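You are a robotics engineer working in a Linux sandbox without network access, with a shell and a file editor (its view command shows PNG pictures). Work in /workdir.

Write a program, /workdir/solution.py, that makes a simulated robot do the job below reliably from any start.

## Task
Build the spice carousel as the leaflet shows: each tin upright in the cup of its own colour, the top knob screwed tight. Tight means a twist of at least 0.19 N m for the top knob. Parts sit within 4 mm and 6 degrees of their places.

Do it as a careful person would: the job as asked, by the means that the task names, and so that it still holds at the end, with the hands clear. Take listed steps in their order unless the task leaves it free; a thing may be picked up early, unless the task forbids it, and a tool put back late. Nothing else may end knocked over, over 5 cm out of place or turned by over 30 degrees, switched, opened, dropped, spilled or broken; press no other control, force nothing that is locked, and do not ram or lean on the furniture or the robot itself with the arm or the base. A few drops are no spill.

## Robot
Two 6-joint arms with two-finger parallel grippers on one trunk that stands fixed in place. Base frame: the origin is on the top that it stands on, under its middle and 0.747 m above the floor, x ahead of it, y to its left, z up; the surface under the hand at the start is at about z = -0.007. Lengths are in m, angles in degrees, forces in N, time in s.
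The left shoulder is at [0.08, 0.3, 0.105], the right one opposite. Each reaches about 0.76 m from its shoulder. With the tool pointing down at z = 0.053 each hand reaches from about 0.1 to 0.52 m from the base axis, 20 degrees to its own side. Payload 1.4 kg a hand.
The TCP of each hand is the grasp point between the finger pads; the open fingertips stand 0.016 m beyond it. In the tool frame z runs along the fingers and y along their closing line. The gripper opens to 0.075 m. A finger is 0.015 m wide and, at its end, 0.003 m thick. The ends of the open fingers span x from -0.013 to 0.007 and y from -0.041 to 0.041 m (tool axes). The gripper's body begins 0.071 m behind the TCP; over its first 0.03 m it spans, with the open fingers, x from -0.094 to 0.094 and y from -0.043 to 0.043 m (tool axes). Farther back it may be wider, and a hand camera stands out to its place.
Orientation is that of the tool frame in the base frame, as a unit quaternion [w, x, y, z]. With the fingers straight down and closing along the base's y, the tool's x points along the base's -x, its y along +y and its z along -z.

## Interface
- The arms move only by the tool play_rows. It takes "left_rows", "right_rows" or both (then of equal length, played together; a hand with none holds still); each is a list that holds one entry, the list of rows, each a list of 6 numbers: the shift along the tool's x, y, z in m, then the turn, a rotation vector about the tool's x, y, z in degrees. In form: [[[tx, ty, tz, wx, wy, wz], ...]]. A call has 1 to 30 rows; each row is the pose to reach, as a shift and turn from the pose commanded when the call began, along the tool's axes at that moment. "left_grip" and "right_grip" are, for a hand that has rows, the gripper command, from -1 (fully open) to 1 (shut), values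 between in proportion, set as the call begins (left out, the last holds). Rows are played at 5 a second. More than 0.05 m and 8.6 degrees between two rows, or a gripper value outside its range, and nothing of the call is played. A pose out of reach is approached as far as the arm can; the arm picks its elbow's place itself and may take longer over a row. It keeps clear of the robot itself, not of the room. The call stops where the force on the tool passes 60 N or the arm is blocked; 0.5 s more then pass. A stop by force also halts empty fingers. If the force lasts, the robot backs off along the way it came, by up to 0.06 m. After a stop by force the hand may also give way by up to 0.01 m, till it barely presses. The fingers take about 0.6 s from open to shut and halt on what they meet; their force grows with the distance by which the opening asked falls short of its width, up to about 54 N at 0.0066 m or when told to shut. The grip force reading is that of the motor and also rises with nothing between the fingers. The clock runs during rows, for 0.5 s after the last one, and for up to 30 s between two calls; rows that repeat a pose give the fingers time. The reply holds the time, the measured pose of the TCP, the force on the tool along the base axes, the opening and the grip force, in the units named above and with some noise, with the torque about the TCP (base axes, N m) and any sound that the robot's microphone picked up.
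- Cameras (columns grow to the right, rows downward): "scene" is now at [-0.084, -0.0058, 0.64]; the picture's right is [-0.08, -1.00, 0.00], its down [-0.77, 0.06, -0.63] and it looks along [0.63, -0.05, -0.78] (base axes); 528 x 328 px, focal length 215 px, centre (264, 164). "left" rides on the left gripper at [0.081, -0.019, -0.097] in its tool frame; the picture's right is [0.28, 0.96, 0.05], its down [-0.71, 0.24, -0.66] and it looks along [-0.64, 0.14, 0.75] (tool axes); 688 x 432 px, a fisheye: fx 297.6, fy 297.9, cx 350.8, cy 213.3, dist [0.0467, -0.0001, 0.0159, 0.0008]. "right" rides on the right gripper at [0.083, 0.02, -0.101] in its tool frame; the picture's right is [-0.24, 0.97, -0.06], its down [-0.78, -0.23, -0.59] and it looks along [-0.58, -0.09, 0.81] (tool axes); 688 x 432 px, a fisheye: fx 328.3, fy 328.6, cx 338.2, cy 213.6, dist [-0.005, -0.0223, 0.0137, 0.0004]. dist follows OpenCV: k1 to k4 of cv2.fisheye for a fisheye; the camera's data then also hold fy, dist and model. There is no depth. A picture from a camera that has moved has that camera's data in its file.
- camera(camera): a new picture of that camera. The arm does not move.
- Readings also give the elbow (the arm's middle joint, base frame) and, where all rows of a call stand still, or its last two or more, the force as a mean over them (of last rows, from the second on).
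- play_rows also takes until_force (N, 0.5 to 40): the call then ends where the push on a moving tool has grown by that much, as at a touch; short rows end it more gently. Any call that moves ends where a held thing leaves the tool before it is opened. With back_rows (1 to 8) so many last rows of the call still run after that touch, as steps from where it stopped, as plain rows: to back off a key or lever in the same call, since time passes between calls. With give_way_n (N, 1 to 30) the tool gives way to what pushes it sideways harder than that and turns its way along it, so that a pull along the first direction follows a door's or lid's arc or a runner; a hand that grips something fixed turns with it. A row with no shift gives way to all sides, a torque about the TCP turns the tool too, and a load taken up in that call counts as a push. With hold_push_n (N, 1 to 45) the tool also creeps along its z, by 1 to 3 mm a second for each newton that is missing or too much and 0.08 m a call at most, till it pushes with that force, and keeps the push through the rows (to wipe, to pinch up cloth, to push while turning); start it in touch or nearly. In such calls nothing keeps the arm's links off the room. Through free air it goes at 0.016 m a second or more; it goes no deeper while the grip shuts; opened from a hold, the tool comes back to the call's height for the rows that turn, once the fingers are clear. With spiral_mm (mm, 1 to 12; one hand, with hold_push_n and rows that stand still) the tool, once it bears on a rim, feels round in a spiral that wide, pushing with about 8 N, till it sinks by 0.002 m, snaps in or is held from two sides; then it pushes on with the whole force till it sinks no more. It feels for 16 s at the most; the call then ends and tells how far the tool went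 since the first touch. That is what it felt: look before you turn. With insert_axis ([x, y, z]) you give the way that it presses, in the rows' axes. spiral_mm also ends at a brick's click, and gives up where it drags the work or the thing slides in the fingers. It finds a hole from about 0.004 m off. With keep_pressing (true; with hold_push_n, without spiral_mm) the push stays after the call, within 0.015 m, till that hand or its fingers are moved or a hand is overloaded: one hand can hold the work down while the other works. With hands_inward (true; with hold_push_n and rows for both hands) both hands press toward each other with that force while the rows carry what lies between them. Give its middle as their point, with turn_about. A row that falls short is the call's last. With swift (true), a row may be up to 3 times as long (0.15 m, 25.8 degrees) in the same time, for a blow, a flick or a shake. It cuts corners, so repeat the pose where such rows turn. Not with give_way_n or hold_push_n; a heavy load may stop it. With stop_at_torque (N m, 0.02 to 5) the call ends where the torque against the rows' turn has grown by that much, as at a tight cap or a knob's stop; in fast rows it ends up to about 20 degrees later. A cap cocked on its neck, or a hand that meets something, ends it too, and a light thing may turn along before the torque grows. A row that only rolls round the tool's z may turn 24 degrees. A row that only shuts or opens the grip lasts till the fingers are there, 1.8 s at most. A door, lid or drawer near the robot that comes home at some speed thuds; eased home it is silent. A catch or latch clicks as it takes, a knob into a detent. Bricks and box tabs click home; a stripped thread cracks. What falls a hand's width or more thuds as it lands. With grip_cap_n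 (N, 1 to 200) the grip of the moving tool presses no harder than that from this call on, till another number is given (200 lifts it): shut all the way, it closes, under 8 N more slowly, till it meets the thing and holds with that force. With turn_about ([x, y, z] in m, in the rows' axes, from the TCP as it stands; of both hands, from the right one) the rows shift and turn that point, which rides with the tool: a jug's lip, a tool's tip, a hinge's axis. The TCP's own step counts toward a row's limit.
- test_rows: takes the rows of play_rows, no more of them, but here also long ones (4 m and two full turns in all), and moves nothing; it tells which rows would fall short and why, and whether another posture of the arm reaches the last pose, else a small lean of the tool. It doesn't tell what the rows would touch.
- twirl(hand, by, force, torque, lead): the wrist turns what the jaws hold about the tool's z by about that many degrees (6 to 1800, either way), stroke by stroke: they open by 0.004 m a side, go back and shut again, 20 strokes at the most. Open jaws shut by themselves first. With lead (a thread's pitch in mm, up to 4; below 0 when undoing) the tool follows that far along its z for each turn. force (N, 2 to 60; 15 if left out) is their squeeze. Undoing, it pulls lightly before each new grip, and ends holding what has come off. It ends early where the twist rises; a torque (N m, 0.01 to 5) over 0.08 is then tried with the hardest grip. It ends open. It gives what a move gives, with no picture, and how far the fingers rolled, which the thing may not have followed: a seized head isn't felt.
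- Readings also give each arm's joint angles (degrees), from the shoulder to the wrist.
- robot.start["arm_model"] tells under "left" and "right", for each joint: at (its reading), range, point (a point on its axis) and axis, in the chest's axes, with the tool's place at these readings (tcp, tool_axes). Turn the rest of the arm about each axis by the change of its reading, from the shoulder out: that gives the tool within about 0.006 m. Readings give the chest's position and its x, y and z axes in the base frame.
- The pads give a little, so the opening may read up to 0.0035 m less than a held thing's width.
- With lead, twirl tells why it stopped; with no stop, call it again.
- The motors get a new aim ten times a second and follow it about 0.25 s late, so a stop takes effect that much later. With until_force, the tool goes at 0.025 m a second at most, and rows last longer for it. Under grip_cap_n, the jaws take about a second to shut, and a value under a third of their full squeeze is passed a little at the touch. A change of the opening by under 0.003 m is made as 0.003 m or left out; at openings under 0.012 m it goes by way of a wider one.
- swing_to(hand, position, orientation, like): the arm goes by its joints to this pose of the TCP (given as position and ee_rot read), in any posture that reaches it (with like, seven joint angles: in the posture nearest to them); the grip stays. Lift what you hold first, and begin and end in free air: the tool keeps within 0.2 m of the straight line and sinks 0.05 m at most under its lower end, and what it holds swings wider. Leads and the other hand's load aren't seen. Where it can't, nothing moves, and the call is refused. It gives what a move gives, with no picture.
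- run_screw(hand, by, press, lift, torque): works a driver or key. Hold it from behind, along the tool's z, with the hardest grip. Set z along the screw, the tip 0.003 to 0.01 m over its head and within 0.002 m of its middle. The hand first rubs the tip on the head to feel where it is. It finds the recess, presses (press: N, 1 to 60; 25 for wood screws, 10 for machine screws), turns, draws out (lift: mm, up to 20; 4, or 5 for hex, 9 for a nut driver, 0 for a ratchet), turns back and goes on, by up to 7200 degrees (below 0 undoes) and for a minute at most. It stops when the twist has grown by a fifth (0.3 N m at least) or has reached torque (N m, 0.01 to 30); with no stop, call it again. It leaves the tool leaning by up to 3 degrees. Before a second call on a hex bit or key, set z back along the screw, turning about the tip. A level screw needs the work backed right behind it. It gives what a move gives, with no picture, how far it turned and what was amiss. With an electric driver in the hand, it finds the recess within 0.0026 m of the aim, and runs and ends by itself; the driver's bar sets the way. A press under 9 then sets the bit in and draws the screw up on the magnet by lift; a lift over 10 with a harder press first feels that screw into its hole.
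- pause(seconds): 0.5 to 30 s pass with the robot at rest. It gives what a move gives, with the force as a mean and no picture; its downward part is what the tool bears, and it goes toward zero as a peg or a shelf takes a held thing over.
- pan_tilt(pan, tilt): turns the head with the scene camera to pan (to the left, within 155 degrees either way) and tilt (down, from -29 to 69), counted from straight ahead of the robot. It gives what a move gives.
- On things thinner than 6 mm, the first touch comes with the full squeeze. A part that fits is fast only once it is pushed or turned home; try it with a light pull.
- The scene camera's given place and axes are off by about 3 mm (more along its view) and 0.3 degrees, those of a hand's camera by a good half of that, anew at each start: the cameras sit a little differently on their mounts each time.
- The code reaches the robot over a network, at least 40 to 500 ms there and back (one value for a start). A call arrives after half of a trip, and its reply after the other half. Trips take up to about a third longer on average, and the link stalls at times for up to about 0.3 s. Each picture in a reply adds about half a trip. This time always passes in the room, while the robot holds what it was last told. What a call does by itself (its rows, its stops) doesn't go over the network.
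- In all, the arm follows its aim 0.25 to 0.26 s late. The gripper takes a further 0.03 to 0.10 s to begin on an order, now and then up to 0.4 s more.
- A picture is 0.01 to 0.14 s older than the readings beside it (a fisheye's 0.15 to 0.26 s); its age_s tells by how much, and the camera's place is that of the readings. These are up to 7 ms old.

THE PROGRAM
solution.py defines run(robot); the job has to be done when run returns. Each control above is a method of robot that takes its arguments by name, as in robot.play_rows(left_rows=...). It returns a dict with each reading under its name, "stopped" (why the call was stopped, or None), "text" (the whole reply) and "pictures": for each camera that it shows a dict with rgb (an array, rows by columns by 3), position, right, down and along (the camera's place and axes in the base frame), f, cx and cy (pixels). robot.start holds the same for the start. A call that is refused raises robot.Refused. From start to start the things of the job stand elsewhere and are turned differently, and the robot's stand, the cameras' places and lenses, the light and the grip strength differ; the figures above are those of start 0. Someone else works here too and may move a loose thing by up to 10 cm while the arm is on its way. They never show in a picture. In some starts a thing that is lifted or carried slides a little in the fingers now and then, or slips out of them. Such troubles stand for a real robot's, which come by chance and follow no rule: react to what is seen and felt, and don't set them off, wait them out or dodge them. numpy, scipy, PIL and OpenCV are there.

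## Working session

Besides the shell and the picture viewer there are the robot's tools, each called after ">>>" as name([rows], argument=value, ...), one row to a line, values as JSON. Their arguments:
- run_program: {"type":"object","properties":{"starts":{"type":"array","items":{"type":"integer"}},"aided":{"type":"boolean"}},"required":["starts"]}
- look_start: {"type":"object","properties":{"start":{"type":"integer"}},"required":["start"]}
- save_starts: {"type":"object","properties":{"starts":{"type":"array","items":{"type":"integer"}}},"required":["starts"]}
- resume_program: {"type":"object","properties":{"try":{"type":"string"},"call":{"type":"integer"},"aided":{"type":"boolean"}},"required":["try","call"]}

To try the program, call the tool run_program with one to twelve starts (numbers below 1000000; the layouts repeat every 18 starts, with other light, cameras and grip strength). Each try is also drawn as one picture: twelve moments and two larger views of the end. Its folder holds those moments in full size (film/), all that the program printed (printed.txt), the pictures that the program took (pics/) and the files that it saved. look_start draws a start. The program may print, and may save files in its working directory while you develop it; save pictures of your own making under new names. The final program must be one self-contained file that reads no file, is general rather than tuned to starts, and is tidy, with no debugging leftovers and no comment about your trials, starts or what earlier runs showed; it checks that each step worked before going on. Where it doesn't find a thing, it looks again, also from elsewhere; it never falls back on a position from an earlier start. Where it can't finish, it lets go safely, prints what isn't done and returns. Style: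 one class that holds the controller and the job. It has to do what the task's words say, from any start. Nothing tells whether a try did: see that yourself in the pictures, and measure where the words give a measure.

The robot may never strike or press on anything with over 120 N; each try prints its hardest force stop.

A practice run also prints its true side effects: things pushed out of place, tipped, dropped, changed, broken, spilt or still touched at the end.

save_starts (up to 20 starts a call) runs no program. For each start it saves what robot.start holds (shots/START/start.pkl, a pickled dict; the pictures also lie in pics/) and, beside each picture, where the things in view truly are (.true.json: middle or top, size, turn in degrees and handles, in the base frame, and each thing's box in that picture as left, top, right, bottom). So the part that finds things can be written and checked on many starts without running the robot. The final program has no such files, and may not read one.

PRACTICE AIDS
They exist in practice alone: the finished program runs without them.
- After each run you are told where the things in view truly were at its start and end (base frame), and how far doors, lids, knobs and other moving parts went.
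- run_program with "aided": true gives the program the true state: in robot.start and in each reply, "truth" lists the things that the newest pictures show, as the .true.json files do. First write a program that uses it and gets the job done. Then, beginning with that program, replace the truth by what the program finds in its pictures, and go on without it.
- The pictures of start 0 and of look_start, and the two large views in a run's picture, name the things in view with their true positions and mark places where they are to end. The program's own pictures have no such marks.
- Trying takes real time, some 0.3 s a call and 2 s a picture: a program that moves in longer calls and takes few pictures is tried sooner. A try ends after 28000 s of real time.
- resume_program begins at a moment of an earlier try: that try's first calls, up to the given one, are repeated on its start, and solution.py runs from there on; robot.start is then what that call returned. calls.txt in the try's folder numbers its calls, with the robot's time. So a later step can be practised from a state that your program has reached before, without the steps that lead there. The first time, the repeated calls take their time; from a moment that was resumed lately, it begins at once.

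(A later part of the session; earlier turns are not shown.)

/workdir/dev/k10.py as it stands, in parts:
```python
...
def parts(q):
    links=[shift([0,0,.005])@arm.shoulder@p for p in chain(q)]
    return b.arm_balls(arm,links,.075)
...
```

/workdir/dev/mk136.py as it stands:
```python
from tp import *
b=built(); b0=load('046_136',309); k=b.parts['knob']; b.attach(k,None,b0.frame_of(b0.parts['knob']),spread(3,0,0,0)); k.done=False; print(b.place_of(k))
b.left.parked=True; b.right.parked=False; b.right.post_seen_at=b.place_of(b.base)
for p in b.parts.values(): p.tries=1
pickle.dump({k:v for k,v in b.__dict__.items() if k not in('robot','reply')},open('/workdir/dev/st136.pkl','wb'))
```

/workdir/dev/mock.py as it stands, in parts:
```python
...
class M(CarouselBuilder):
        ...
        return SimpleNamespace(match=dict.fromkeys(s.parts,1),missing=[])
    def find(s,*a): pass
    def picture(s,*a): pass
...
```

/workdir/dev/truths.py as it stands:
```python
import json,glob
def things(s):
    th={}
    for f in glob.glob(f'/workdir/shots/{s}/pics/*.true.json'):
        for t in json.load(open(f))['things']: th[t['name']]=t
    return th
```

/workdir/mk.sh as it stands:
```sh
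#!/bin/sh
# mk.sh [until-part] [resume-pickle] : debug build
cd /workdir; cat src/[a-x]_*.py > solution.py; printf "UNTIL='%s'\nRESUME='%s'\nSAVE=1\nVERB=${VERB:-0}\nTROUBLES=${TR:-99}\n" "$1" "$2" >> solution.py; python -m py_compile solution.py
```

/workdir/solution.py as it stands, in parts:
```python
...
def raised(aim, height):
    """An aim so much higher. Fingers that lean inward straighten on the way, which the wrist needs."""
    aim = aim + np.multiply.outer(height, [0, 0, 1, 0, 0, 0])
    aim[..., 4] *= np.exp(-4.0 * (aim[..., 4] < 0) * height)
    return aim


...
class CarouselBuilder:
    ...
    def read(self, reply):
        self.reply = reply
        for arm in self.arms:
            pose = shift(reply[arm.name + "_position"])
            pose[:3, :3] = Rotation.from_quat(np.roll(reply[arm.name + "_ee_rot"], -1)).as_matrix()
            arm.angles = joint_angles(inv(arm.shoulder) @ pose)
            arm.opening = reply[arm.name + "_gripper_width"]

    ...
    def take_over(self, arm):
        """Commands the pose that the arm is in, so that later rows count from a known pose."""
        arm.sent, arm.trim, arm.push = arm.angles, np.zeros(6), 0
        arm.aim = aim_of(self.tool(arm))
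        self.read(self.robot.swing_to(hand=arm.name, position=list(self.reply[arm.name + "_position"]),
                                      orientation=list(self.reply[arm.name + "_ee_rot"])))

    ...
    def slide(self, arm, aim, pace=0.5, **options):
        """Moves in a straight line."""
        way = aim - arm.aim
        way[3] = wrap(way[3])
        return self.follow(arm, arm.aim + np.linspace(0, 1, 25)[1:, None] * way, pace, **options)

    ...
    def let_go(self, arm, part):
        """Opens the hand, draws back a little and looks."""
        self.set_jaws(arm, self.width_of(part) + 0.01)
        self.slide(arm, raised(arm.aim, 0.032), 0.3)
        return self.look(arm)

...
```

View /workdir/pics/a.png

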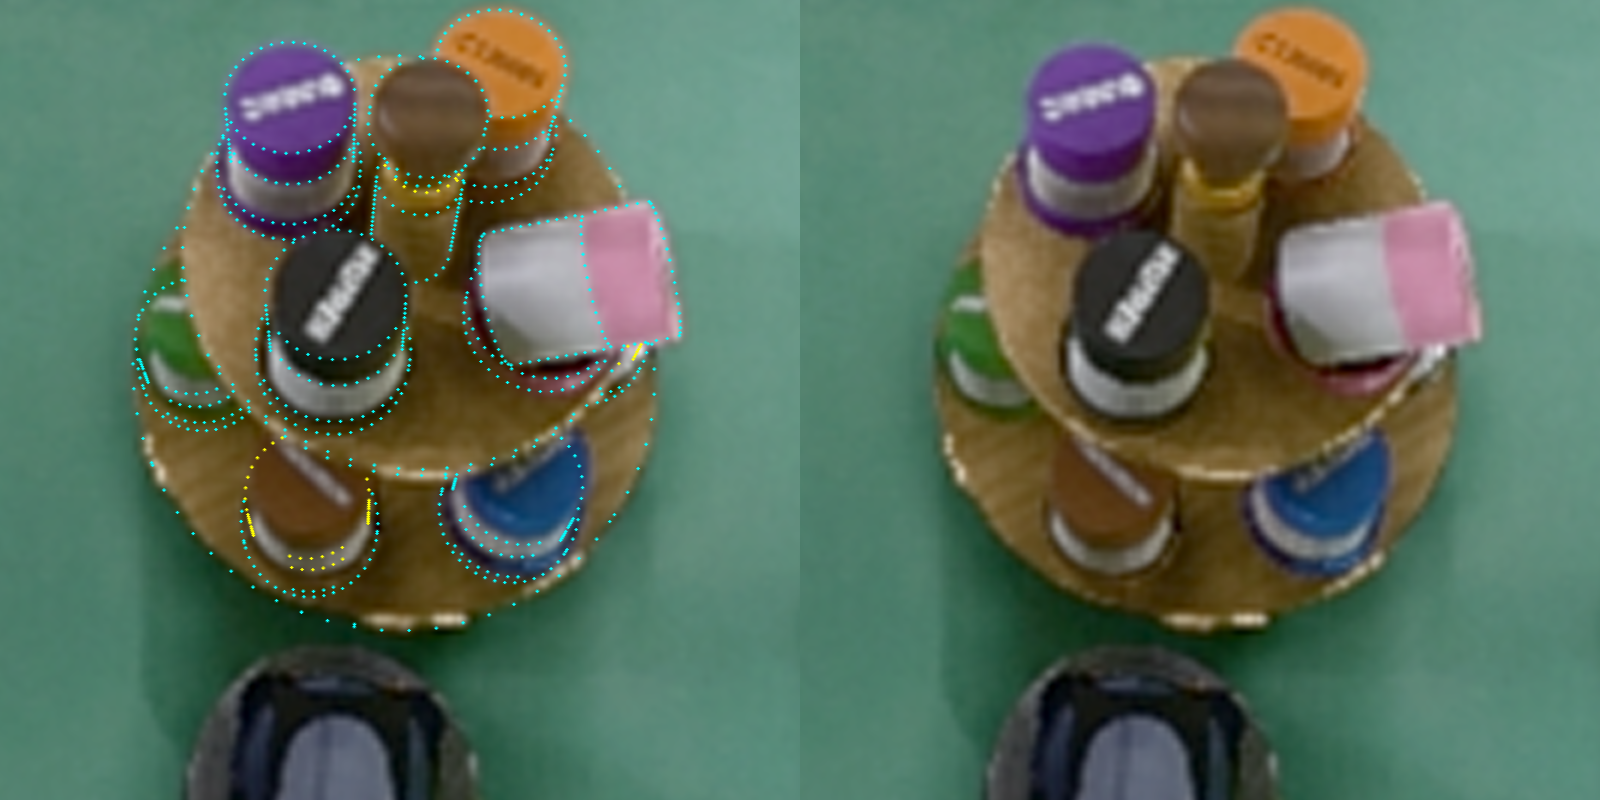

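```bash
cd /workdir/dev; sed -i 's/^b=built(); .*/b=built()/' mk136.py; OMP_NUM_THREADS=1 python mk136.py; cd ..; TR=8 sh mk.sh "" /workdir/dev/st136.pkl; cat >> solution.py <<'EOF'

b0=CarouselBuilder.build
def build(s):
    s.read(s.reply)
    for a in s.arms: s.take_over(a)
    s.let_go(s.right,s.parts['collar']); s.slide(s.right,raised(s.right.aim,.04))
    b0(s)
CarouselBuilder.build=build
EOF
python -m py_compile solution.py
```

```text
False False
False True
[0.17  0.018 0.   ]
```

>>> resume_program(try="045_start136", call=676, aided=true)

```text
start 136: the program ran to its end; ended at 1511 s after 61 calls; force stops 0; side effects: none; picture: runs/049_start136/film.png
truly, at the start (base frame, m): carousel base middle [0.17, 0.018, 0.096], turned -122.0 degrees; ball race middle [0.51, -0.114, -0.002], turned 57.0 degrees; paprika tin middle [0.525, -0.416, 0.02], turned -88.0 degrees; turmeric tin middle [0.275, -0.515, 0.02], turned 124.0 degrees; oregano tin middle [0.133, -0.186, 0.02], turned 110.0 degrees; cinnamon tin middle [0.373, -0.327, 0.02], turned -178.0 degrees; poppy tin middle [0.402, -0.454, 0.02], turned -10.0 degrees; garlic tin middle [0.085, -0.563, 0.02], turned 149.0 degrees; large turntable middle [0.248, 0.304, 0.01], turned 85.0 degrees; cumin tin middle [0.287, -0.292, 0.02], turned -170.0 degrees; pepper tin middle [0.51, -0.197, 0.02], turned 40.0 degrees; ginger tin middle [0.457, -0.267, 0.02], turned -135.0 degrees; small turntable middle [0.448, 0.014, 0.021], turned -95.0 degrees; spacer column middle [0.28, -0.178, 0.021], turned 15.0 degrees; brass collar middle [0.337, -0.206, -0.002], turned -147.0 degrees; top knob middle [0.41, -0.138, 0.009], turned 148.0 degrees
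truly, at the end (base frame, m): carousel base middle [0.17, 0.018, 0.096], turned -122.0 degrees; oregano tin middle [0.148, 0.092, 0.057], turned 108.0 degrees; cinnamon tin middle [0.095, 0.035, 0.057], turned -119.0 degrees; poppy tin middle [0.117, -0.038, 0.057], turned 140.0 degrees; garlic tin middle [0.192, -0.055, 0.057], turned -94.0 degrees; large turntable middle [0.17, 0.019, 0.041], turned -43.0 degrees; cumin tin middle [0.218, 0.0, 0.151], turned -110.0 degrees; sumac tin middle [0.188, 0.067, 0.151], turned 121.0 degrees; pepper tin middle [0.121, 0.037, 0.151], turned 162.0 degrees; ginger tin middle [0.151, -0.031, 0.151], turned 157.0 degrees; small turntable middle [0.17, 0.018, 0.145], turned -65.0 degrees; brass collar middle [0.17, 0.019, 0.18], turned -61.0 degrees; top knob middle [0.41, -0.138, 0.009], turned 148.0 degrees
```

```bash
cd /workdir; cat runs/049_start136/out.txt | cut -c1-170 | head -90
```

```text
   9 1415   tipped scene False E(-2.6 -0.6 0.7)t0 1
   9 1415   tipped scene False E(-3.4 -1.6 1.3)t0 1
   9 1415   tipped scene False E(-2.4 -1.2 1.6)t0 1
   9 1415   tipped scene True E(-3.4 0.1 3.0)t68 69
   9 1415  audit ['ginger']
   9 1415 STEP ginger size 1.013 cpu 4
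   9 1415  confirm ginger E(-3.4 0.1 3.0)t68
   9 1415  inspect right (145 -15 153)
  14 1432   find right unknown []
  14 1432   base E(-2.4 -0.3 1.0)t0 size 1.013
  14 1432   sure True
  14 1432 STEP ginger size 1.013 cpu 4
  14 1432  pick right ginger (156 -55 167)(104 48 0)
  19 1438   spot ginger 0.98 #6 E(-1.6 -0.8 1.5)t68 
  25 1447   held w (-0.3) lag (-1.2 -1.9 -4.8)
  25 1447 STEP ginger size 1.013 cpu 5
  25 1447  set_down right ginger
  25 1447   detour right (157 -55 237)(104 48 0)
  29 1457   spot ginger 0.92 #9 E(-2.1 1.3 2.0)t6 (1 -0 43)(0 -21 -0)
  31 1461   creep 2 lag (0.1 -0.8 -0.1) TRUE(29.8 -141.2)t1
  35 1465   spot ginger 0.93 #10 E(-3.4 0.4 1.3)t0 
  36 1467 STEP ginger size 1.013 cpu 6
  36 1467  pick right ginger (179 -168 43)(20 22 0)
  41 1474   spot ginger 0.87 #12 E(-1.8 0.8 1.8)t0 
  47 1483   held w (0.2) lag (-0.5 -1.5 -4.0)
  47 1483 STEP ginger size 1.012 cpu 7
  47 1483  insert right ginger (154 -32 172)(70 22 -0)
  51 1488   spot ginger 0.77 #15 E(-0.7 0.8 1.1)t1 (-0 0 42)(0 21 -0)
  54 1493   creep 3 lag (-0.2 0.3 -0.2) TRUE(-2.2 -0.2)t2
  54 1493    h (15.7) depth (-3.8) lag (-0.2 0.3 -0.2) F [-0.4, 0.6, -0.1] (151 -31 168)t2 (170 18 96)t0
  55 1494    h (0.9) depth (10.9) lag (-0.0 0.9 -1.4) F [0.4, 0.2, -0.1] (151 -30 153)t2 (170 18 96)t0
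  58 1497   spot ginger 0.85 #16 E(-1.0 -1.7 1.5)t0 off(-1.4 -1.3 -0.6)1.2
The carousel is built. The knob was tightened with 0.00 N m.
END real 102 sim 1511 cpu 7
```

```bash
cd /workdir/dev; sed -i 's/^    def find(s,\*a): pass/    def find(s,*a): pass\n    def audit(s): pass/' mock.py; (OMP_NUM_THREADS=1 timeout 560 python mock.py 11 0 > /tmp/m1.txt 2>&1 & OMP_NUM_THREADS=1 timeout 560 python mock.py 12 1 > /tmp/m2.txt 2>&1; wait); cut -c1-260 /tmp/m1.txt /tmp/m2.txt | sed "s/' The knob was tightened with 0.50 N m.'//; s/'The knob was tightened with 0.50 N m.'//"
```

```text
0 [38. 19.] 10s sim 1178 551 cumL22* ginL12* smaL12* []
1 [28. 17.] 14s sim 1190 543 garL12* []
2 [33. 16.] 13s sim 1228 551 turL12* spaR52>52:0 ginR12* []
3 [23. 17.] 12s sim 1262 538 balR44>56:0 spaR46>46:0 []
4 [30. 12.] 14s sim 1361 591 balR44>55:0 cinR12* sumR12* colL-10* knoR12* []
5 [18.  9.] 9s sim 1135 515 spaR46>46:0 []
6 [29. 18.] 13s sim 1063 502 []
7 [23. 16.] 14s sim 1200 571 ginL12* colL0* knoL0* []
8 [32. 22.] 15s sim 1187 543 colL-10* knoR22* []
9 [26. 21.] 12s sim 1130 536 colR30* []
10 [17.  2.] 10s sim 1189 522 balR44>56:0 spaR46>46:0 smaR42>42:0 colR34 []
11 [27. 12.] 11s sim 1201 534 spaR46>46:0 colR34 knoR38* []
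12 [29. 13.] 12s sim 1211 539 balR44>56:0 colL12* spaR46>46:0 []
13 [34. 19.] 10s sim 1110 513 smaL12* []
14 [28. 16.] 15s sim 1175 554 balR44>55:0 garL12* colL38* []
15 [24. 35.] 15s sim 1113 522 knoR22* []
16 [31. 18.] 13s sim 1097 514 cumR12* []
17 [17. 12.] 12s sim 1187 527 spaR46>46:0 colR40 knoR38 []
0 [34. 19.] 12s sim 1253 566 pepL12* ginL12* knoR12* []
1 [30. 24.] 13s sim 1295 586 smaL12* sumR12* knoR12* []
2 [28. 15.] 11s sim 1149 520 spaR46>46:0 []
3 [20. 12.] 13s sim 1281 559 balR44>56:0 sumR12* spaR46>46:0 knoR12* []
4 [27. 20.] 12s sim 1271 568 smaL12* cumR12* knoR22* []
5 [13.  6.] 10s sim 1184 521 spaR46>46:0 knoR38 []
6 [21. 12.] 15s sim 1175 554 cinL12* cumL12* knoL12* spaR46>46:0 []
7 [19. 16.] 16s sim 1178 549 spaR46>46:0 colR40 knoR12* []
8 [29. 13.] 14s sim 1221 552 cinL12* cumL12* spaR46>46:0 []
9 [23. 17.] 13s sim 1115 527 spaR52>52:0 colR40 []
10 [22. -0.] 12s sim 1171 519 balR44>56:0 spaR46>46:0 smaR42>42:0 colR34 []
11 [29. 19.] 14s sim 1192 531 sumR12* []
12 [30. 20.] 14s sim 1179 555 balR12* garL12* smaL12* []
13 [32. 12.] 15s sim 1200 561 popL12* cumL12* ginL12* knoR12* []
14 [22. 20.] 18s sim 1159 550 balR44>55:0 spaL12* []
15 [29. 37.] 11s sim 1090 511 smaL12* []
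16 [32. 11.] 14s sim 1233 547 sumL12* spaR42>42:0 knoR12* []
17 [20. 17.] 14s sim 1238 550 balR44>56:0 spaR46>46:0 colR40 knoR38* []
```

```bash
cd /workdir; rm -rf /tmp/src_050; cp -r src /tmp/src_050; TR=20 sh mk.sh ""; df -h /workdir | tail -1
```

```text
/dev/vda        252G  7.3G   74G   9% /
```

>>> run_program(starts=[144,145,146,147,148,149,150,151,154,159], aided=true)

```text
start 144: the program ran to its end; ended at 2749 s after 1349 calls; force stops 0; side effects: none; picture: runs/050_start144/film.png
truly, at the start (base frame, m): carousel base middle [0.385, 0.194, 0.095], turned -108.0 degrees; ball race middle [0.099, 0.143, -0.001], turned -8.0 degrees; paprika tin middle [0.22, -0.112, 0.021], turned 116.0 degrees; turmeric tin middle [0.138, 0.063, 0.021], turned 134.0 degrees; oregano tin middle [0.288, -0.291, 0.021], turned -60.0 degrees; cinnamon tin middle [0.465, 0.016, 0.021], turned 67.0 degrees; poppy tin middle [0.38, -0.016, 0.021], turned 176.0 degrees; garlic tin middle [0.333, -0.195, 0.021], turned 26.0 degrees; large turntable middle [0.411, 0.57, 0.011], turned 119.0 degrees; cumin tin middle [0.48, 0.106, 0.021], turned 108.0 degrees; sumac tin middle [0.459, -0.138, 0.021], turned -69.0 degrees; pepper tin middle [0.227, 0.146, 0.021], turned 146.0 degrees; ginger tin middle [0.325, 0.079, 0.021], turned 144.0 degrees; small turntable middle [0.478, 0.339, 0.021], turned -92.0 degrees; spacer column middle [0.295, -0.071, 0.021], turned 151.0 degrees; brass collar middle [0.346, -0.096, -0.001], turned 178.0 degrees
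truly, at the end (base frame, m): paprika tin middle [0.378, 0.269, 0.056], turned -173.0 degrees; turmeric tin middle [0.314, 0.229, 0.056], turned -96.0 degrees; oregano tin middle [0.318, 0.156, 0.056], turned -29.0 degrees; cinnamon tin middle [0.384, 0.121, 0.056], turned 57.0 degrees; large turntable middle [0.381, 0.195, 0.041], turned 62.0 degrees; cumin tin middle [0.401, 0.149, 0.148], turned 98.0 degrees; sumac tin middle [0.428, 0.215, 0.148], turned 5.0 degrees; pepper tin middle [0.36, 0.241, 0.148], turned -154.0 degrees; ginger tin middle [0.333, 0.175, 0.148], turned -76.0 degrees; small turntable middle [0.38, 0.195, 0.142], turned -112.0 degrees; brass collar middle [0.381, 0.195, 0.176], turned -165.0 degrees; top knob middle [0.38, 0.195, 0.202], turned -178.0 degrees

start 145: the program ran to its end; ended at 1578 s after 853 calls; force stops 0; side effects: none; picture: runs/050_start145/film.png
truly, at the start (base frame, m): carousel base middle [0.284, 0.168, 0.097], turned -93.0 degrees; ball race middle [0.469, 0.22, -0.003], turned -26.0 degrees; paprika tin middle [0.433, -0.02, 0.019], turned -55.0 degrees; turmeric tin middle [0.255, -0.047, 0.019], turned -97.0 degrees; oregano tin middle [0.493, -0.056, 0.019], turned -48.0 degrees; cinnamon tin middle [0.393, -0.103, 0.019], turned -137.0 degrees; poppy tin middle [0.29, -0.247, 0.019], turned -95.0 degrees; garlic tin middle [0.152, 0.215, 0.019], turned -1.0 degrees; large turntable middle [0.161, 0.553, 0.009], turned -177.0 degrees; cumin tin middle [0.534, -0.263, 0.019], turned 16.0 degrees; sumac tin middle [0.31, -0.38, 0.019], turned -111.0 degrees; pepper tin middle [0.488, 0.082, 0.019], turned -127.0 degrees; ginger tin middle [0.136, 0.128, 0.019], turned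 92.0 degrees; small turntable middle [0.431, 0.358, 0.02], turned -107.0 degrees; spacer column middle [0.203, -0.146, 0.02], turned 117.0 degrees; brass collar middle [0.364, 0.036, -0.003], turned -143.0 degrees
truly, at the end (base frame, m): carousel base middle [0.284, 0.168, 0.097], turned -93.0 degrees; paprika tin middle [0.26, 0.242, 0.057], turned -15.0 degrees; turmeric tin middle [0.206, 0.185, 0.057], turned -77.0 degrees; oregano tin middle [0.231, 0.11, 0.057], turned 42.0 degrees; cinnamon tin middle [0.306, 0.093, 0.057], turned -147.0 degrees; large turntable middle [0.284, 0.168, 0.041], turned 77.0 degrees; cumin tin middle [0.269, 0.117, 0.153], turned 74.0 degrees; sumac tin middle [0.335, 0.153, 0.153], turned -60.0 degrees; pepper tin middle [0.298, 0.22, 0.153], turned 150.0 degrees; ginger tin middle [0.232, 0.182, 0.153], turned 82.0 degrees; small turntable middle [0.283, 0.168, 0.147], turned -151.0 degrees; spacer column middle [0.283, 0.168, 0.089], turned 155.0 degrees; brass collar middle [0.283, 0.168, 0.183], turned 117.0 degrees; top knob middle [0.284, 0.168, 0.21], turned -180.0 degrees

start 146: the program ran to its end; ended at 2510 s after 1087 calls; force stops 0; side effects: none; picture: runs/050_start146/film.png
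truly, at the start (base frame, m): carousel base middle [0.326, 0.165, 0.096], turned -75.0 degrees; paprika tin middle [0.389, -0.085, 0.02], turned 47.0 degrees; turmeric tin middle [0.396, 0.051, 0.02], turned 82.0 degrees; oregano tin middle [0.313, 0.002, 0.02], turned 18.0 degrees; cinnamon tin middle [0.306, -0.358, 0.02], turned -129.0 degrees; poppy tin middle [0.222, -0.049, 0.02], turned -39.0 degrees; garlic tin middle [0.555, -0.15, 0.02], turned 161.0 degrees; large turntable middle [0.303, 0.607, 0.011], turned -172.0 degrees; cumin tin middle [0.111, 0.01, 0.02], turned -36.0 degrees; sumac tin middle [0.25, -0.117, 0.02], turned 59.0 degrees; pepper tin middle [0.11, -0.151, 0.02], turned 19.0 degrees; ginger tin middle [0.474, -0.262, 0.02], turned -118.0 degrees; small turntable middle [0.405, 0.362, 0.021], turned -77.0 degrees; spacer column middle [0.457, -0.192, 0.021], turned -61.0 degrees; brass collar middle [0.464, -0.07, -0.001], turned -91.0 degrees; top knob middle [0.356, -0.169, 0.01], turned -63.0 degrees
truly, at the end (base frame, m): paprika tin middle [0.265, 0.21, 0.057], turned 136.0 degrees; turmeric tin middle [0.256, 0.135, 0.057], turned 63.0 degrees; oregano tin middle [0.317, 0.089, 0.057], turned 58.0 degrees; large turntable middle [0.326, 0.165, 0.041], turned 113.0 degrees; cumin tin middle [0.324, 0.114, 0.15], turned -3.0 degrees; sumac tin middle [0.377, 0.163, 0.15], turned 112.0 degrees; pepper tin middle [0.328, 0.216, 0.15], turned 41.0 degrees; ginger tin middle [0.274, 0.168, 0.15], turned -112.0 degrees; small turntable middle [0.325, 0.165, 0.144], turned -138.0 degrees; top knob middle [0.326, 0.165, 0.205], turned 35.0 degrees

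start 147: the program ran to its end; ended at 1637 s after 802 calls; force stops 0; side effects: none; picture: runs/050_start147/film.png
truly, at the start (base frame, m): carousel base middle [0.227, 0.171, 0.093], turned -30.0 degrees; ball race middle [0.359, 0.007, 0.002], turned -15.0 degrees; paprika tin middle [0.532, -0.203, 0.022], turned -21.0 degrees; turmeric tin middle [0.489, -0.279, 0.022], turned -132.0 degrees; oregano tin middle [0.367, 0.067, 0.022], turned -75.0 degrees; cinnamon tin middle [0.455, 0.003, 0.022], turned 67.0 degrees; poppy tin middle [0.4, -0.175, 0.022], turned 127.0 degrees; garlic tin middle [0.164, -0.453, 0.022], turned -42.0 degrees; large turntable middle [0.274, 0.438, 0.013], turned -114.0 degrees; cumin tin middle [0.366, -0.281, 0.022], turned 57.0 degrees; sumac tin middle [0.144, 0.011, 0.022], turned 52.0 degrees; pepper tin middle [0.208, -0.253, 0.022], turned 95.0 degrees; ginger tin middle [0.434, -0.108, 0.022], turned -7.0 degrees; small turntable middle [0.417, 0.222, 0.023], turned -84.0 degrees; spacer column middle [0.486, -0.099, 0.023], turned -87.0 degrees; brass collar middle [0.21, -0.168, 0.002], turned 163.0 degrees
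truly, at the end (base frame, m): paprika tin middle [0.163, 0.202, 0.056], turned 34.0 degrees; turmeric tin middle [0.167, 0.132, 0.056], turned -84.0 degrees; oregano tin middle [0.231, 0.1, 0.056], turned -35.0 degrees; garlic tin middle [0.222, 0.242, 0.056], turned 97.0 degrees; large turntable middle [0.227, 0.171, 0.042], turned 124.0 degrees; cumin tin middle [0.243, 0.124, 0.144], turned 136.0 degrees; sumac tin middle [0.272, 0.186, 0.144], turned 143.0 degrees; pepper tin middle [0.212, 0.217, 0.144], turned 113.0 degrees; ginger tin middle [0.182, 0.155, 0.144], turned -7.0 degrees; small turntable middle [0.227, 0.171, 0.139], turned -116.0 degrees; brass collar middle [0.227, 0.171, 0.171], turned -147.0 degrees; top knob middle [0.227, 0.171, 0.195], turned 98.0 degrees

start 148: the program ran to its end; ended at 1712 s after 822 calls; force stops 0; side effects: none; picture: runs/050_start148/film.png
truly, at the start (base frame, m): carousel base middle [0.305, 0.115, 0.096], turned -90.0 degrees; ball race middle [0.191, 0.282, 0.004], turned 55.0 degrees; paprika tin middle [0.201, -0.359, 0.024], turned 139.0 degrees; turmeric tin middle [0.424, -0.133, 0.024], turned -13.0 degrees; oregano tin middle [0.149, 0.005, 0.024], turned -15.0 degrees; cinnamon tin middle [0.326, -0.005, 0.024], turned 77.0 degrees; poppy tin middle [0.339, -0.239, 0.024], turned 109.0 degrees; garlic tin middle [0.426, 0.013, 0.024], turned 44.0 degrees; large turntable middle [0.241, 0.54, 0.015], turned 79.0 degrees; cumin tin middle [0.471, -0.199, 0.024], turned -45.0 degrees; sumac tin middle [0.18, 0.1, 0.024], turned 63.0 degrees; pepper tin middle [0.489, -0.055, 0.024], turned -10.0 degrees; ginger tin middle [0.25, -0.067, 0.024], turned -168.0 degrees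; small turntable middle [0.425, 0.281, 0.025], turned -77.0 degrees; spacer column middle [0.237, -0.179, 0.025], turned 25.0 degrees; brass collar middle [0.429, 0.158, 0.004], turned -48.0 degrees
truly, at the end (base frame, m): turmeric tin middle [0.319, 0.181, 0.059], turned -26.0 degrees; oregano tin middle [0.255, 0.152, 0.059], turned -36.0 degrees; cinnamon tin middle [0.248, 0.081, 0.059], turned 86.0 degrees; poppy tin middle [0.306, 0.039, 0.059], turned 138.0 degrees; large turntable middle [0.313, 0.11, 0.044], turned -6.0 degrees; cumin tin middle [0.328, 0.063, 0.146], turned 25.0 degrees; sumac tin middle [0.359, 0.125, 0.146], turned 84.0 degrees; pepper tin middle [0.298, 0.155, 0.146], turned -31.0 degrees; ginger tin middle [0.266, 0.094, 0.146], turned -98.0 degrees; small turntable middle [0.313, 0.11, 0.141], turned -117.0 degrees; brass collar middle [0.313, 0.11, 0.174], turned -47.0 degrees; top knob middle [0.313, 0.11, 0.198], turned -9.0 degrees

start 149: the program ran to its end; ended at 1718 s after 811 calls; force stops 0; side effects: none; picture: runs/050_start149/film.png
truly, at the start (base frame, m): carousel base middle [0.177, 0.093, 0.095], turned 135.0 degrees; ball race middle [0.482, 0.056, 0.0], turned -156.0 degrees; paprika tin middle [0.38, -0.253, 0.021], turned 10.0 degrees; turmeric tin middle [0.182, -0.471, 0.021], turned -47.0 degrees; oregano tin middle [0.37, -0.163, 0.021], turned 121.0 degrees; cinnamon tin middle [0.291, -0.15, 0.021], turned -83.0 degrees; poppy tin middle [0.276, -0.223, 0.021], turned 53.0 degrees; garlic tin middle [0.176, -0.075, 0.021], turned 95.0 degrees; large turntable middle [0.362, 0.428, 0.012], turned -166.0 degrees; cumin tin middle [0.549, -0.266, 0.021], turned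 136.0 degrees; sumac tin middle [0.416, -0.395, 0.021], turned -142.0 degrees; pepper tin middle [0.467, -0.116, 0.021], turned 129.0 degrees; ginger tin middle [0.159, -0.23, 0.021], turned 25.0 degrees; small turntable middle [0.438, 0.183, 0.022], turned -98.0 degrees; spacer column middle [0.322, -0.09, 0.022], turned 92.0 degrees; brass collar middle [0.312, -0.002, 0.0], turned 18.0 degrees
truly, at the end (base frame, m): carousel base middle [0.182, 0.092, 0.095], turned 145.0 degrees; paprika tin middle [0.118, 0.054, 0.057], turned 111.0 degrees; turmeric tin middle [0.182, 0.017, 0.057], turned 14.0 degrees; cinnamon tin middle [0.245, 0.129, 0.057], turned -53.0 degrees; poppy tin middle [0.182, 0.165, 0.057], turned 154.0 degrees; garlic tin middle [0.117, 0.129, 0.057], turned 96.0 degrees; large turntable middle [0.182, 0.091, 0.041], turned -180.0 degrees; cumin tin middle [0.216, 0.055, 0.148], turned -122.0 degrees; sumac tin middle [0.217, 0.126, 0.148], turned -82.0 degrees; pepper tin middle [0.145, 0.128, 0.148], turned -143.0 degrees; ginger tin middle [0.144, 0.055, 0.148], turned 86.0 degrees; small turntable middle [0.181, 0.091, 0.143], turned -91.0 degrees; brass collar middle [0.181, 0.092, 0.176], turned 47.0 degrees; top knob middle [0.182, 0.092, 0.202], turned 63.0 degrees

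start 150: the program ran to its end; ended at 1581 s after 808 calls; force stops 0; side effects: none; picture: runs/050_start150/film.png
truly, at the start (base frame, m): carousel base middle [0.288, 0.184, 0.099], turned -54.0 degrees; ball race middle [0.509, 0.23, 0.004], turned 105.0 degrees; paprika tin middle [0.44, 0.18, 0.026], turned -72.0 degrees; turmeric tin middle [0.518, -0.018, 0.026], turned 52.0 degrees; oregano tin middle [0.324, -0.085, 0.026], turned -132.0 degrees; cinnamon tin middle [0.268, 0.011, 0.026], turned -3.0 degrees; poppy tin middle [0.482, 0.069, 0.026], turned 174.0 degrees; garlic tin middle [0.582, -0.039, 0.026], turned 136.0 degrees; large turntable middle [0.162, 0.509, 0.016], turned -120.0 degrees; cumin tin middle [0.113, 0.184, 0.026], turned -49.0 degrees; sumac tin middle [0.437, 0.267, 0.026], turned -26.0 degrees; pepper tin middle [0.176, -0.102, 0.026], turned -10.0 degrees; ginger tin middle [0.321, -0.175, 0.026], turned 78.0 degrees; small turntable middle [0.422, 0.445, 0.026], turned 2.0 degrees; spacer column middle [0.398, -0.081, 0.026], turned 46.0 degrees; brass collar middle [0.34, 0.017, 0.004], turned 159.0 degrees
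truly, at the end (base frame, m): paprika tin middle [0.258, 0.252, 0.061], turned -35.0 degrees; turmeric tin middle [0.215, 0.193, 0.061], turned -11.0 degrees; oregano tin middle [0.244, 0.125, 0.061], turned -114.0 degrees; cinnamon tin middle [0.318, 0.118, 0.061], turned 4.0 degrees; large turntable middle [0.288, 0.184, 0.046], turned 84.0 degrees; cumin tin middle [0.326, 0.218, 0.152], turned -10.0 degrees; sumac tin middle [0.254, 0.221, 0.152], turned -57.0 degrees; pepper tin middle [0.25, 0.15, 0.152], turned 70.0 degrees; ginger tin middle [0.322, 0.148, 0.152], turned 88.0 degrees; small turntable middle [0.288, 0.184, 0.146], turned -2.0 degrees; brass collar middle [0.288, 0.184, 0.18], turned 178.0 degrees; top knob middle [0.288, 0.184, 0.205], turned 64.0 degrees

start 151: the program ran to its end; ended at 1517 s after 816 calls; force stops 0; side effects: none; picture: runs/050_start151/film.png
truly, at the start (base frame, m): carousel base middle [0.234, 0.164, 0.108], turned 4.0 degrees; ball race middle [0.458, 0.27, 0.006], turned -95.0 degrees; paprika tin middle [0.264, -0.043, 0.029], turned 151.0 degrees; turmeric tin middle [0.504, -0.093, 0.029], turned -115.0 degrees; oregano tin middle [0.207, -0.15, 0.029], turned 58.0 degrees; cinnamon tin middle [0.378, 0.232, 0.029], turned 27.0 degrees; poppy tin middle [0.342, -0.023, 0.029], turned -151.0 degrees; garlic tin middle [0.453, 0.066, 0.029], turned 102.0 degrees; large turntable middle [0.231, 0.672, 0.019], turned -150.0 degrees; cumin tin middle [0.161, -0.026, 0.029], turned 96.0 degrees; sumac tin middle [0.418, -0.151, 0.029], turned 73.0 degrees; pepper tin middle [0.278, 0.346, 0.029], turned 165.0 degrees; ginger tin middle [0.319, 0.074, 0.029], turned -36.0 degrees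; small turntable middle [0.398, 0.42, 0.029], turned -89.0 degrees; spacer column middle [0.289, -0.152, 0.029], turned -49.0 degrees; brass collar middle [0.355, 0.185, 0.006], turned 77.0 degrees
truly, at the end (base frame, m): paprika tin middle [0.215, 0.241, 0.067], turned -138.0 degrees; turmeric tin middle [0.158, 0.186, 0.067], turned -65.0 degrees; oregano tin middle [0.177, 0.109, 0.067], turned 68.0 degrees; cinnamon tin middle [0.253, 0.088, 0.067], turned -13.0 degrees; large turntable middle [0.234, 0.164, 0.051], turned 74.0 degrees; cumin tin middle [0.212, 0.115, 0.165], turned 95.0 degrees; sumac tin middle [0.284, 0.141, 0.165], turned 104.0 degrees; pepper tin middle [0.256, 0.214, 0.165], turned 147.0 degrees; ginger tin middle [0.185, 0.186, 0.165], turned 24.0 degrees; small turntable middle [0.234, 0.164, 0.159], turned -159.0 degrees; brass collar middle [0.235, 0.164, 0.195], turned 149.0 degrees; top knob middle [0.234, 0.164, 0.222], turned -85.0 degrees

start 154: the program ran to its end; ended at 1395 s after 772 calls; force stops 0; side effects: none; picture: runs/050_start154/film.png
truly, at the start (base frame, m): carousel base middle [0.17, 0.018, 0.096], turned -122.0 degrees; ball race middle [0.51, -0.114, -0.002], turned 57.0 degrees; paprika tin middle [0.525, -0.416, 0.02], turned -88.0 degrees; turmeric tin middle [0.275, -0.515, 0.02], turned 124.0 degrees; oregano tin middle [0.133, -0.186, 0.02], turned 110.0 degrees; cinnamon tin middle [0.373, -0.327, 0.02], turned -178.0 degrees; poppy tin middle [0.402, -0.454, 0.02], turned -10.0 degrees; garlic tin middle [0.085, -0.563, 0.02], turned 149.0 degrees; large turntable middle [0.248, 0.304, 0.01], turned 85.0 degrees; cumin tin middle [0.287, -0.292, 0.02], turned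 -170.0 degrees; pepper tin middle [0.51, -0.197, 0.02], turned 40.0 degrees; ginger tin middle [0.457, -0.267, 0.02], turned -135.0 degrees; small turntable middle [0.448, 0.014, 0.021], turned -95.0 degrees; spacer column middle [0.28, -0.178, 0.021], turned 15.0 degrees; brass collar middle [0.337, -0.206, -0.002], turned -147.0 degrees; top knob middle [0.41, -0.138, 0.009], turned 148.0 degrees
truly, at the end (base frame, m): carousel base middle [0.17, 0.018, 0.096], turned -122.0 degrees; turmeric tin middle [0.221, 0.074, 0.057], turned -116.0 degrees; oregano tin middle [0.148, 0.09, 0.057], turned 160.0 degrees; cinnamon tin middle [0.095, 0.034, 0.057], turned -107.0 degrees; poppy tin middle [0.119, -0.038, 0.057], turned 130.0 degrees; garlic tin middle [0.193, -0.055, 0.057], turned -97.0 degrees; large turntable middle [0.17, 0.018, 0.041], turned -42.0 degrees; cumin tin middle [0.219, 0.0, 0.151], turned -110.0 degrees; sumac tin middle [0.188, 0.067, 0.151], turned 102.0 degrees; pepper tin middle [0.122, 0.037, 0.151], turned 161.0 degrees; ginger tin middle [0.151, -0.031, 0.151], turned -65.0 degrees; small turntable middle [0.17, 0.018, 0.145], turned -66.0 degrees; brass collar middle [0.17, 0.018, 0.18], turned -159.0 degrees; top knob middle [0.17, 0.018, 0.206], turned 144.0 degrees

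start 159: the program ran to its end; ended at 1474 s after 782 calls; force stops 0; side effects: none; picture: runs/050_start159/film.png
truly, at the start (base frame, m): carousel base middle [0.241, 0.351, 0.092], turned -81.0 degrees; ball race middle [0.411, 0.178, -0.002], turned -125.0 degrees; paprika tin middle [0.25, -0.078, 0.019], turned 21.0 degrees; turmeric tin middle [0.04, -0.131, 0.019], turned -62.0 degrees; oregano tin middle [0.394, -0.094, 0.019], turned -81.0 degrees; cinnamon tin middle [0.324, 0.028, 0.019], turned 60.0 degrees; poppy tin middle [0.208, 0.189, 0.019], turned 68.0 degrees; garlic tin middle [0.464, 0.044, 0.019], turned 141.0 degrees; large turntable middle [0.376, 0.57, 0.01], turned 163.0 degrees; cumin tin middle [0.456, -0.184, 0.019], turned 60.0 degrees; sumac tin middle [0.229, -0.305, 0.019], turned -10.0 degrees; pepper tin middle [0.241, 0.084, 0.019], turned 7.0 degrees; ginger tin middle [0.381, -0.162, 0.019], turned 152.0 degrees; small turntable middle [0.464, 0.31, 0.019], turned -112.0 degrees; spacer column middle [0.212, 0.024, 0.019], turned 120.0 degrees; brass collar middle [0.399, 0.099, -0.002], turned -178.0 degrees
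truly, at the end (base frame, m): paprika tin middle [0.168, 0.333, 0.054], turned -80.0 degrees; turmeric tin middle [0.22, 0.281, 0.054], turned 7.0 degrees; oregano tin middle [0.292, 0.3, 0.054], turned 18.0 degrees; garlic tin middle [0.187, 0.403, 0.054], turned -129.0 degrees; large turntable middle [0.239, 0.352, 0.039], turned 166.0 degrees; cumin tin middle [0.244, 0.302, 0.144], turned 150.0 degrees; sumac tin middle [0.289, 0.355, 0.144], turned 69.0 degrees; pepper tin middle [0.235, 0.401, 0.144], turned 127.0 degrees; ginger tin middle [0.189, 0.347, 0.144], turned -118.0 degrees; small turntable middle [0.239, 0.351, 0.139], turned -130.0 degrees; brass collar middle [0.239, 0.351, 0.172], turned -108.0 degrees; top knob middle [0.239, 0.352, 0.197], turned 53.0 degrees
```

```bash
cd /workdir; for d in runs/050_*; do echo "== $d"; grep -h "Trying again\|HEARD\|built\|Not done\|END\|Error\|audit\|detour" $d/out.txt | sed 's/^[-0-9. ]*//' | cut -c1-110 | uniq -c; done
```

```text
== runs/050_start144
      1 Trying again: a pose was out of reach
      1 !! HEARD thud
      1 Trying again: stopped in row 7 (right hand): the held thing left the tool; the commanded pose is now the measu
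      1 Trying again: the oregano is not in the hand
      1 audit ['sumac']
      3 Trying again: not all parts can be found
      1 END real 3113 sim 2748 cpu 236
== runs/050_start145
      1 audit []
      1 The carousel is built. The knob was tightened with 0.46 N m.
      1 END real 1980 sim 1577 cpu 57
== runs/050_start146
     17 Trying again: no hand can reach the ball race
      1 detour left (-229 670 240)(128 45 0)
      1 Trying again: a pose was out of reach
      1 audit ['sumac']
      1 Trying again: something has been moved
      1 Trying again: not all parts can be found
      1 END real 2886 sim 2507 cpu 155
== runs/050_start147
      1 audit []
      1 The carousel is built. The knob was tightened with 0.44 N m.
      1 END real 2047 sim 1636 cpu 49
== runs/050_start148
      1 detour right (-229 -670 240)(-128 45 0)
      1 detour left (263 93 199)(10 38 0)
      1 audit []
      1 The carousel is built. The knob was tightened with 0.42 N m.
      1 END real 2257 sim 1712 cpu 58
== runs/050_start149
      1 Trying again: the spacer catches on its way down
      1 Trying again: stopped in row 6 (left hand): the held thing left the tool; the commanded pose is now the measur
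      1 Trying again: the small turntable is not in the hand
      1 audit []
      1 The carousel is built. The knob was tightened with 0.51 N m.
      1 END real 2596 sim 1717 cpu 53
== runs/050_start150
      1 Trying again: something has been moved
      1 Trying again: stopped in row 7 (left hand): the held thing left the tool; the commanded pose is now the measur
      1 Trying again: the small turntable is not in the hand
      1 audit []
      1 The carousel is built. The knob was tightened with 0.47 N m.
      1 END real 2178 sim 1580 cpu 52
== runs/050_start151
      1 detour left (219 429 113)(-20 38 0)
      1 audit []
      1 The carousel is built. The knob was tightened with 0.44 N m.
      1 END real 2300 sim 1517 cpu 56
== runs/050_start154
      1 audit []
      1 The carousel is built. The knob was tightened with 0.56 N m.
      1 END real 1725 sim 1395 cpu 55
== runs/050_start159
      1 detour left (237 352 230)(-10 46 0)
      1 detour left (249 -77 113)(50 0 0)
      1 detour left (168 330 119)(-50 -1 -0)
      1 detour left (379 -161 113)(-60 46 0)
      1 audit []
      1 The carousel is built. The knob was tightened with 0.58 N m.
      1 END real 1860 sim 1474 cpu 50
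```

```bash
cd /workdir; for n in 144 146; do grep -B12 -A42 " audit " runs/050_start$n/out.txt | grep -v " base \|find " | cut -c1-150; echo ======; done; grep -B8 -A3 "out of reach" runs/050_start14[46]/out.txt | cut -c18-170
```

```text
-0.01 0.03 0.01 0.01 -0.01 0.01 0.0 0.02 0.13 0.19 0.13 0.16 0.15 0.18 0.17 0.15 0.2 0.23 0.2 0.16 0.12 0.17 0.17 0.12 0.26 0.29 0.29 0.34 0.35 0.39  
 953 1717  review knob
 953 1717  inspect left (379 191 190)
 957 1720   spot knob 0.82 #196 E(-0.5 -3.9 0.5)t0 off(0.2 0.1 0.8)0.5
 957 1720  inspect left (379 191 191)
 961 1726   spot knob 0.76 #198 E(-0.7 -3.9 0.3)t0 off(0.2 0.1 0.6)0.7
 964 1735   tipped scene False E(-2.6 -3.6 1.3)t0 1
 964 1735   tipped scene True E(9.7 1.6 5.0)t0 56
 964 1735   tipped scene False E(-0.9 -4.0 0.9)t0 1
 964 1735   tipped scene False E(-1.1 -3.4 1.0)t0 0
 964 1735  audit ['sumac']
 964 1735 STEP sumac size 0.987 cpu 67
 964 1735  confirm sumac E(9.7 1.6 5.0)t0
 964 1735  inspect left (458 226 143)
 969 1750  inspect left (458 226 143)
 973 1754  inspect right (458 226 143)
 973 1754  inspect right (458 226 143)
 973 1754   sure False
 973 1754 STEP sumac size 0.987 cpu 67
 982 1771  inspect left (50 660 0)
 986 1777  inspect left (50 460 0)
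 990 1783  inspect right (50 -340 0)
 990 1783  inspect right (50 -540 0)
 995 1795  inspect left (50 260 0)
 995 1795  inspect left (50 60 0)
1001 1814  inspect left (220 660 0)
1006 1825  inspect right (220 -540 0)
1011 1838  inspect right (50 -140 0)
1015 1846  inspect left (220 460 0)
1021 1864  inspect right (220 -340 0)
1026 1880  inspect right (220 -140 0)
1030 1887  inspect left (220 60 0)
1037 1910  inspect left (220 260 0)
1041 1914  inspect right (450 -540 0)
======
0.01 0.03 0.02 0.0 0.02 0.03 0.03 -0.04 0.19 0.19 0.18 0.18 0.18 0.19 0.12 0.23 0.16 0.24 0.28 0.24 0.23 0.24 0.23 0.27 0.24 0.27 0.27 0.34 0.28 0.32 
 896 1954  review knob
 896 1954  inspect left (330 169 195)
 900 1958   spot knob 0.74 #188 E(3.8 3.8 1.2)t0 off(0.0 0.4 0.6)0.8
 900 1958  inspect left (330 169 195)
 904 1964   spot knob 0.55 #190 E(3.2 3.9 0.2)t0 off(0.0 0.3 -0.4)1.1
 907 1974   tipped scene False E(3.3 4.2 1.6)t0 0
 907 1974   tipped scene True E(-21.0 -35.4 -3.9)t0 60
 907 1974   tipped scene False E(4.5 4.2 1.1)t0 1
 907 1974   tipped scene False E(3.8 3.6 1.4)t0 0
 907 1974  audit ['sumac']
 907 1974 STEP sumac size 1.012 cpu 62
 907 1974  confirm sumac E(-21.0 -35.4 -3.9)t0
 907 1974  inspect left (377 139 138)
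 910 1988   glance: moved; unknown []
Trying again: something has been moved
 910 1988 STEP sumac size 1.012 cpu 62
 910 1988  confirm sumac E(-23.5 -38.4 -7.7)t0
 910 1988  inspect left (374 133 132)
 914 1993  inspect left (374 133 132)
 918 1998  inspect right (374 133 132)
 925 2024  inspect right (374 133 132)
 929 2030   sure False
 929 2030 STEP sumac size 1.012 cpu 64
 940 2056 STEP sumac size 1.012 cpu 69
 940 2056  confirm sumac E(159.1 63.2 -134.2)t0
 940 2056  inspect left (511 214 22)
 945 2070  inspect left (511 214 22)
 949 2079  inspect right (511 214 22)
 956 2106  inspect right (511 214 22)
 960 2113   sure False
 960 2113 STEP sumac size 1.012 cpu 70
 972 2143 STEP sumac size 1.012 cpu 76
 972 2143  confirm sumac E(158.4 63.4 -134.1)t0
 972 2143  inspect left (561 238 22)
 977 2157  inspect left (561 238 22)
 981 2165  inspect right (561 238 22)
 981 2165  inspect right (561 238 22)
======
/out.txt- 221  429    h (58.6) depth (113.6) lag (-1.0 0.1 1.8) F [-0.3, 0.5, -3.5] (380 195 99)t0 (380 195 95)t0
/out.txt- 222  430    h (50.8) depth (121.5) lag (-1.1 -0.3 3.0) F [0.6, 0.7, -2.8] (380 195 91)t0 (380 195 95)t0
/out.txt- 223  431    h (40.7) depth (131.5) lag (-1.3 -1.0 1.9) F [0.2, 0.2, -2.6] (380 195 81)t0 (380 195 95)t0
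/out.txt- 224  432    h (31.5) depth (140.7) lag (-1.1 -1.1 1.7) F [0.2, 0.9, -4.1] (380 195 71)t0 (380 195 95)t0
/out.txt- 225  434    h (24.3) depth (147.9) lag (-0.9 -0.7 3.5) F [0.1, 0.7, -2.7] (380 195 64)t0 (380 195 95)t0
/out.txt- 226  435    h (14.7) depth (157.5) lag (-1.1 -1.2 2.4) F [0.1, -0.8, -2.3] (380 195 55)t0 (380 195 95)t0
/out.txt- 227  436    h (5.3) depth (166.9) lag (-0.6 -1.6 2.0) F [-0.1, -0.6, -2.3] (380 195 45)t0 (380 195 95)t0
/out.txt- 228  437    h (0.8) depth (171.4) lag (0.1 -1.4 4.8) F [-6.6, 1.1, 4.1] (381 195 41)t0 (380 195 95)t0
/out.txt:Trying again: a pose was out of reach
/out.txt- 230  440 STEP large turntable size 0.987 cpu 19
/out.txt- 230  440  review large turntable
/out.txt- 230  440  inspect left (381 192 30)

/out.txt- 112  297 STEP ball race size 1.016 cpu 15
/out.txt-Trying again: no hand can reach the ball race
/out.txt- 112  297 STEP ball race size 1.016 cpu 15
/out.txt-Trying again: no hand can reach the ball race
/out.txt- 112  297 STEP ball race size 1.016 cpu 16
/out.txt- 112  297  pick left ball race (143 362 13)(-22 -20 0)
/out.txt- 116  316   detour left (-229 670 240)(128 45 0)
/out.txt- 120  326   spot ball r 0.91 #44 E(3.9 5.0 0.3)t0 
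/out.txt:Trying again: a pose was out of reach
/out.txt- 122  329 STEP ball race size 1.016 cpu 17
/out.txt- 122  329  pick left ball race (143 363 13)(44 -38 0)
/out.txt- 127  337   spot ball r 0.91 #46 E(3.9 5.2 0.0)t0 
```

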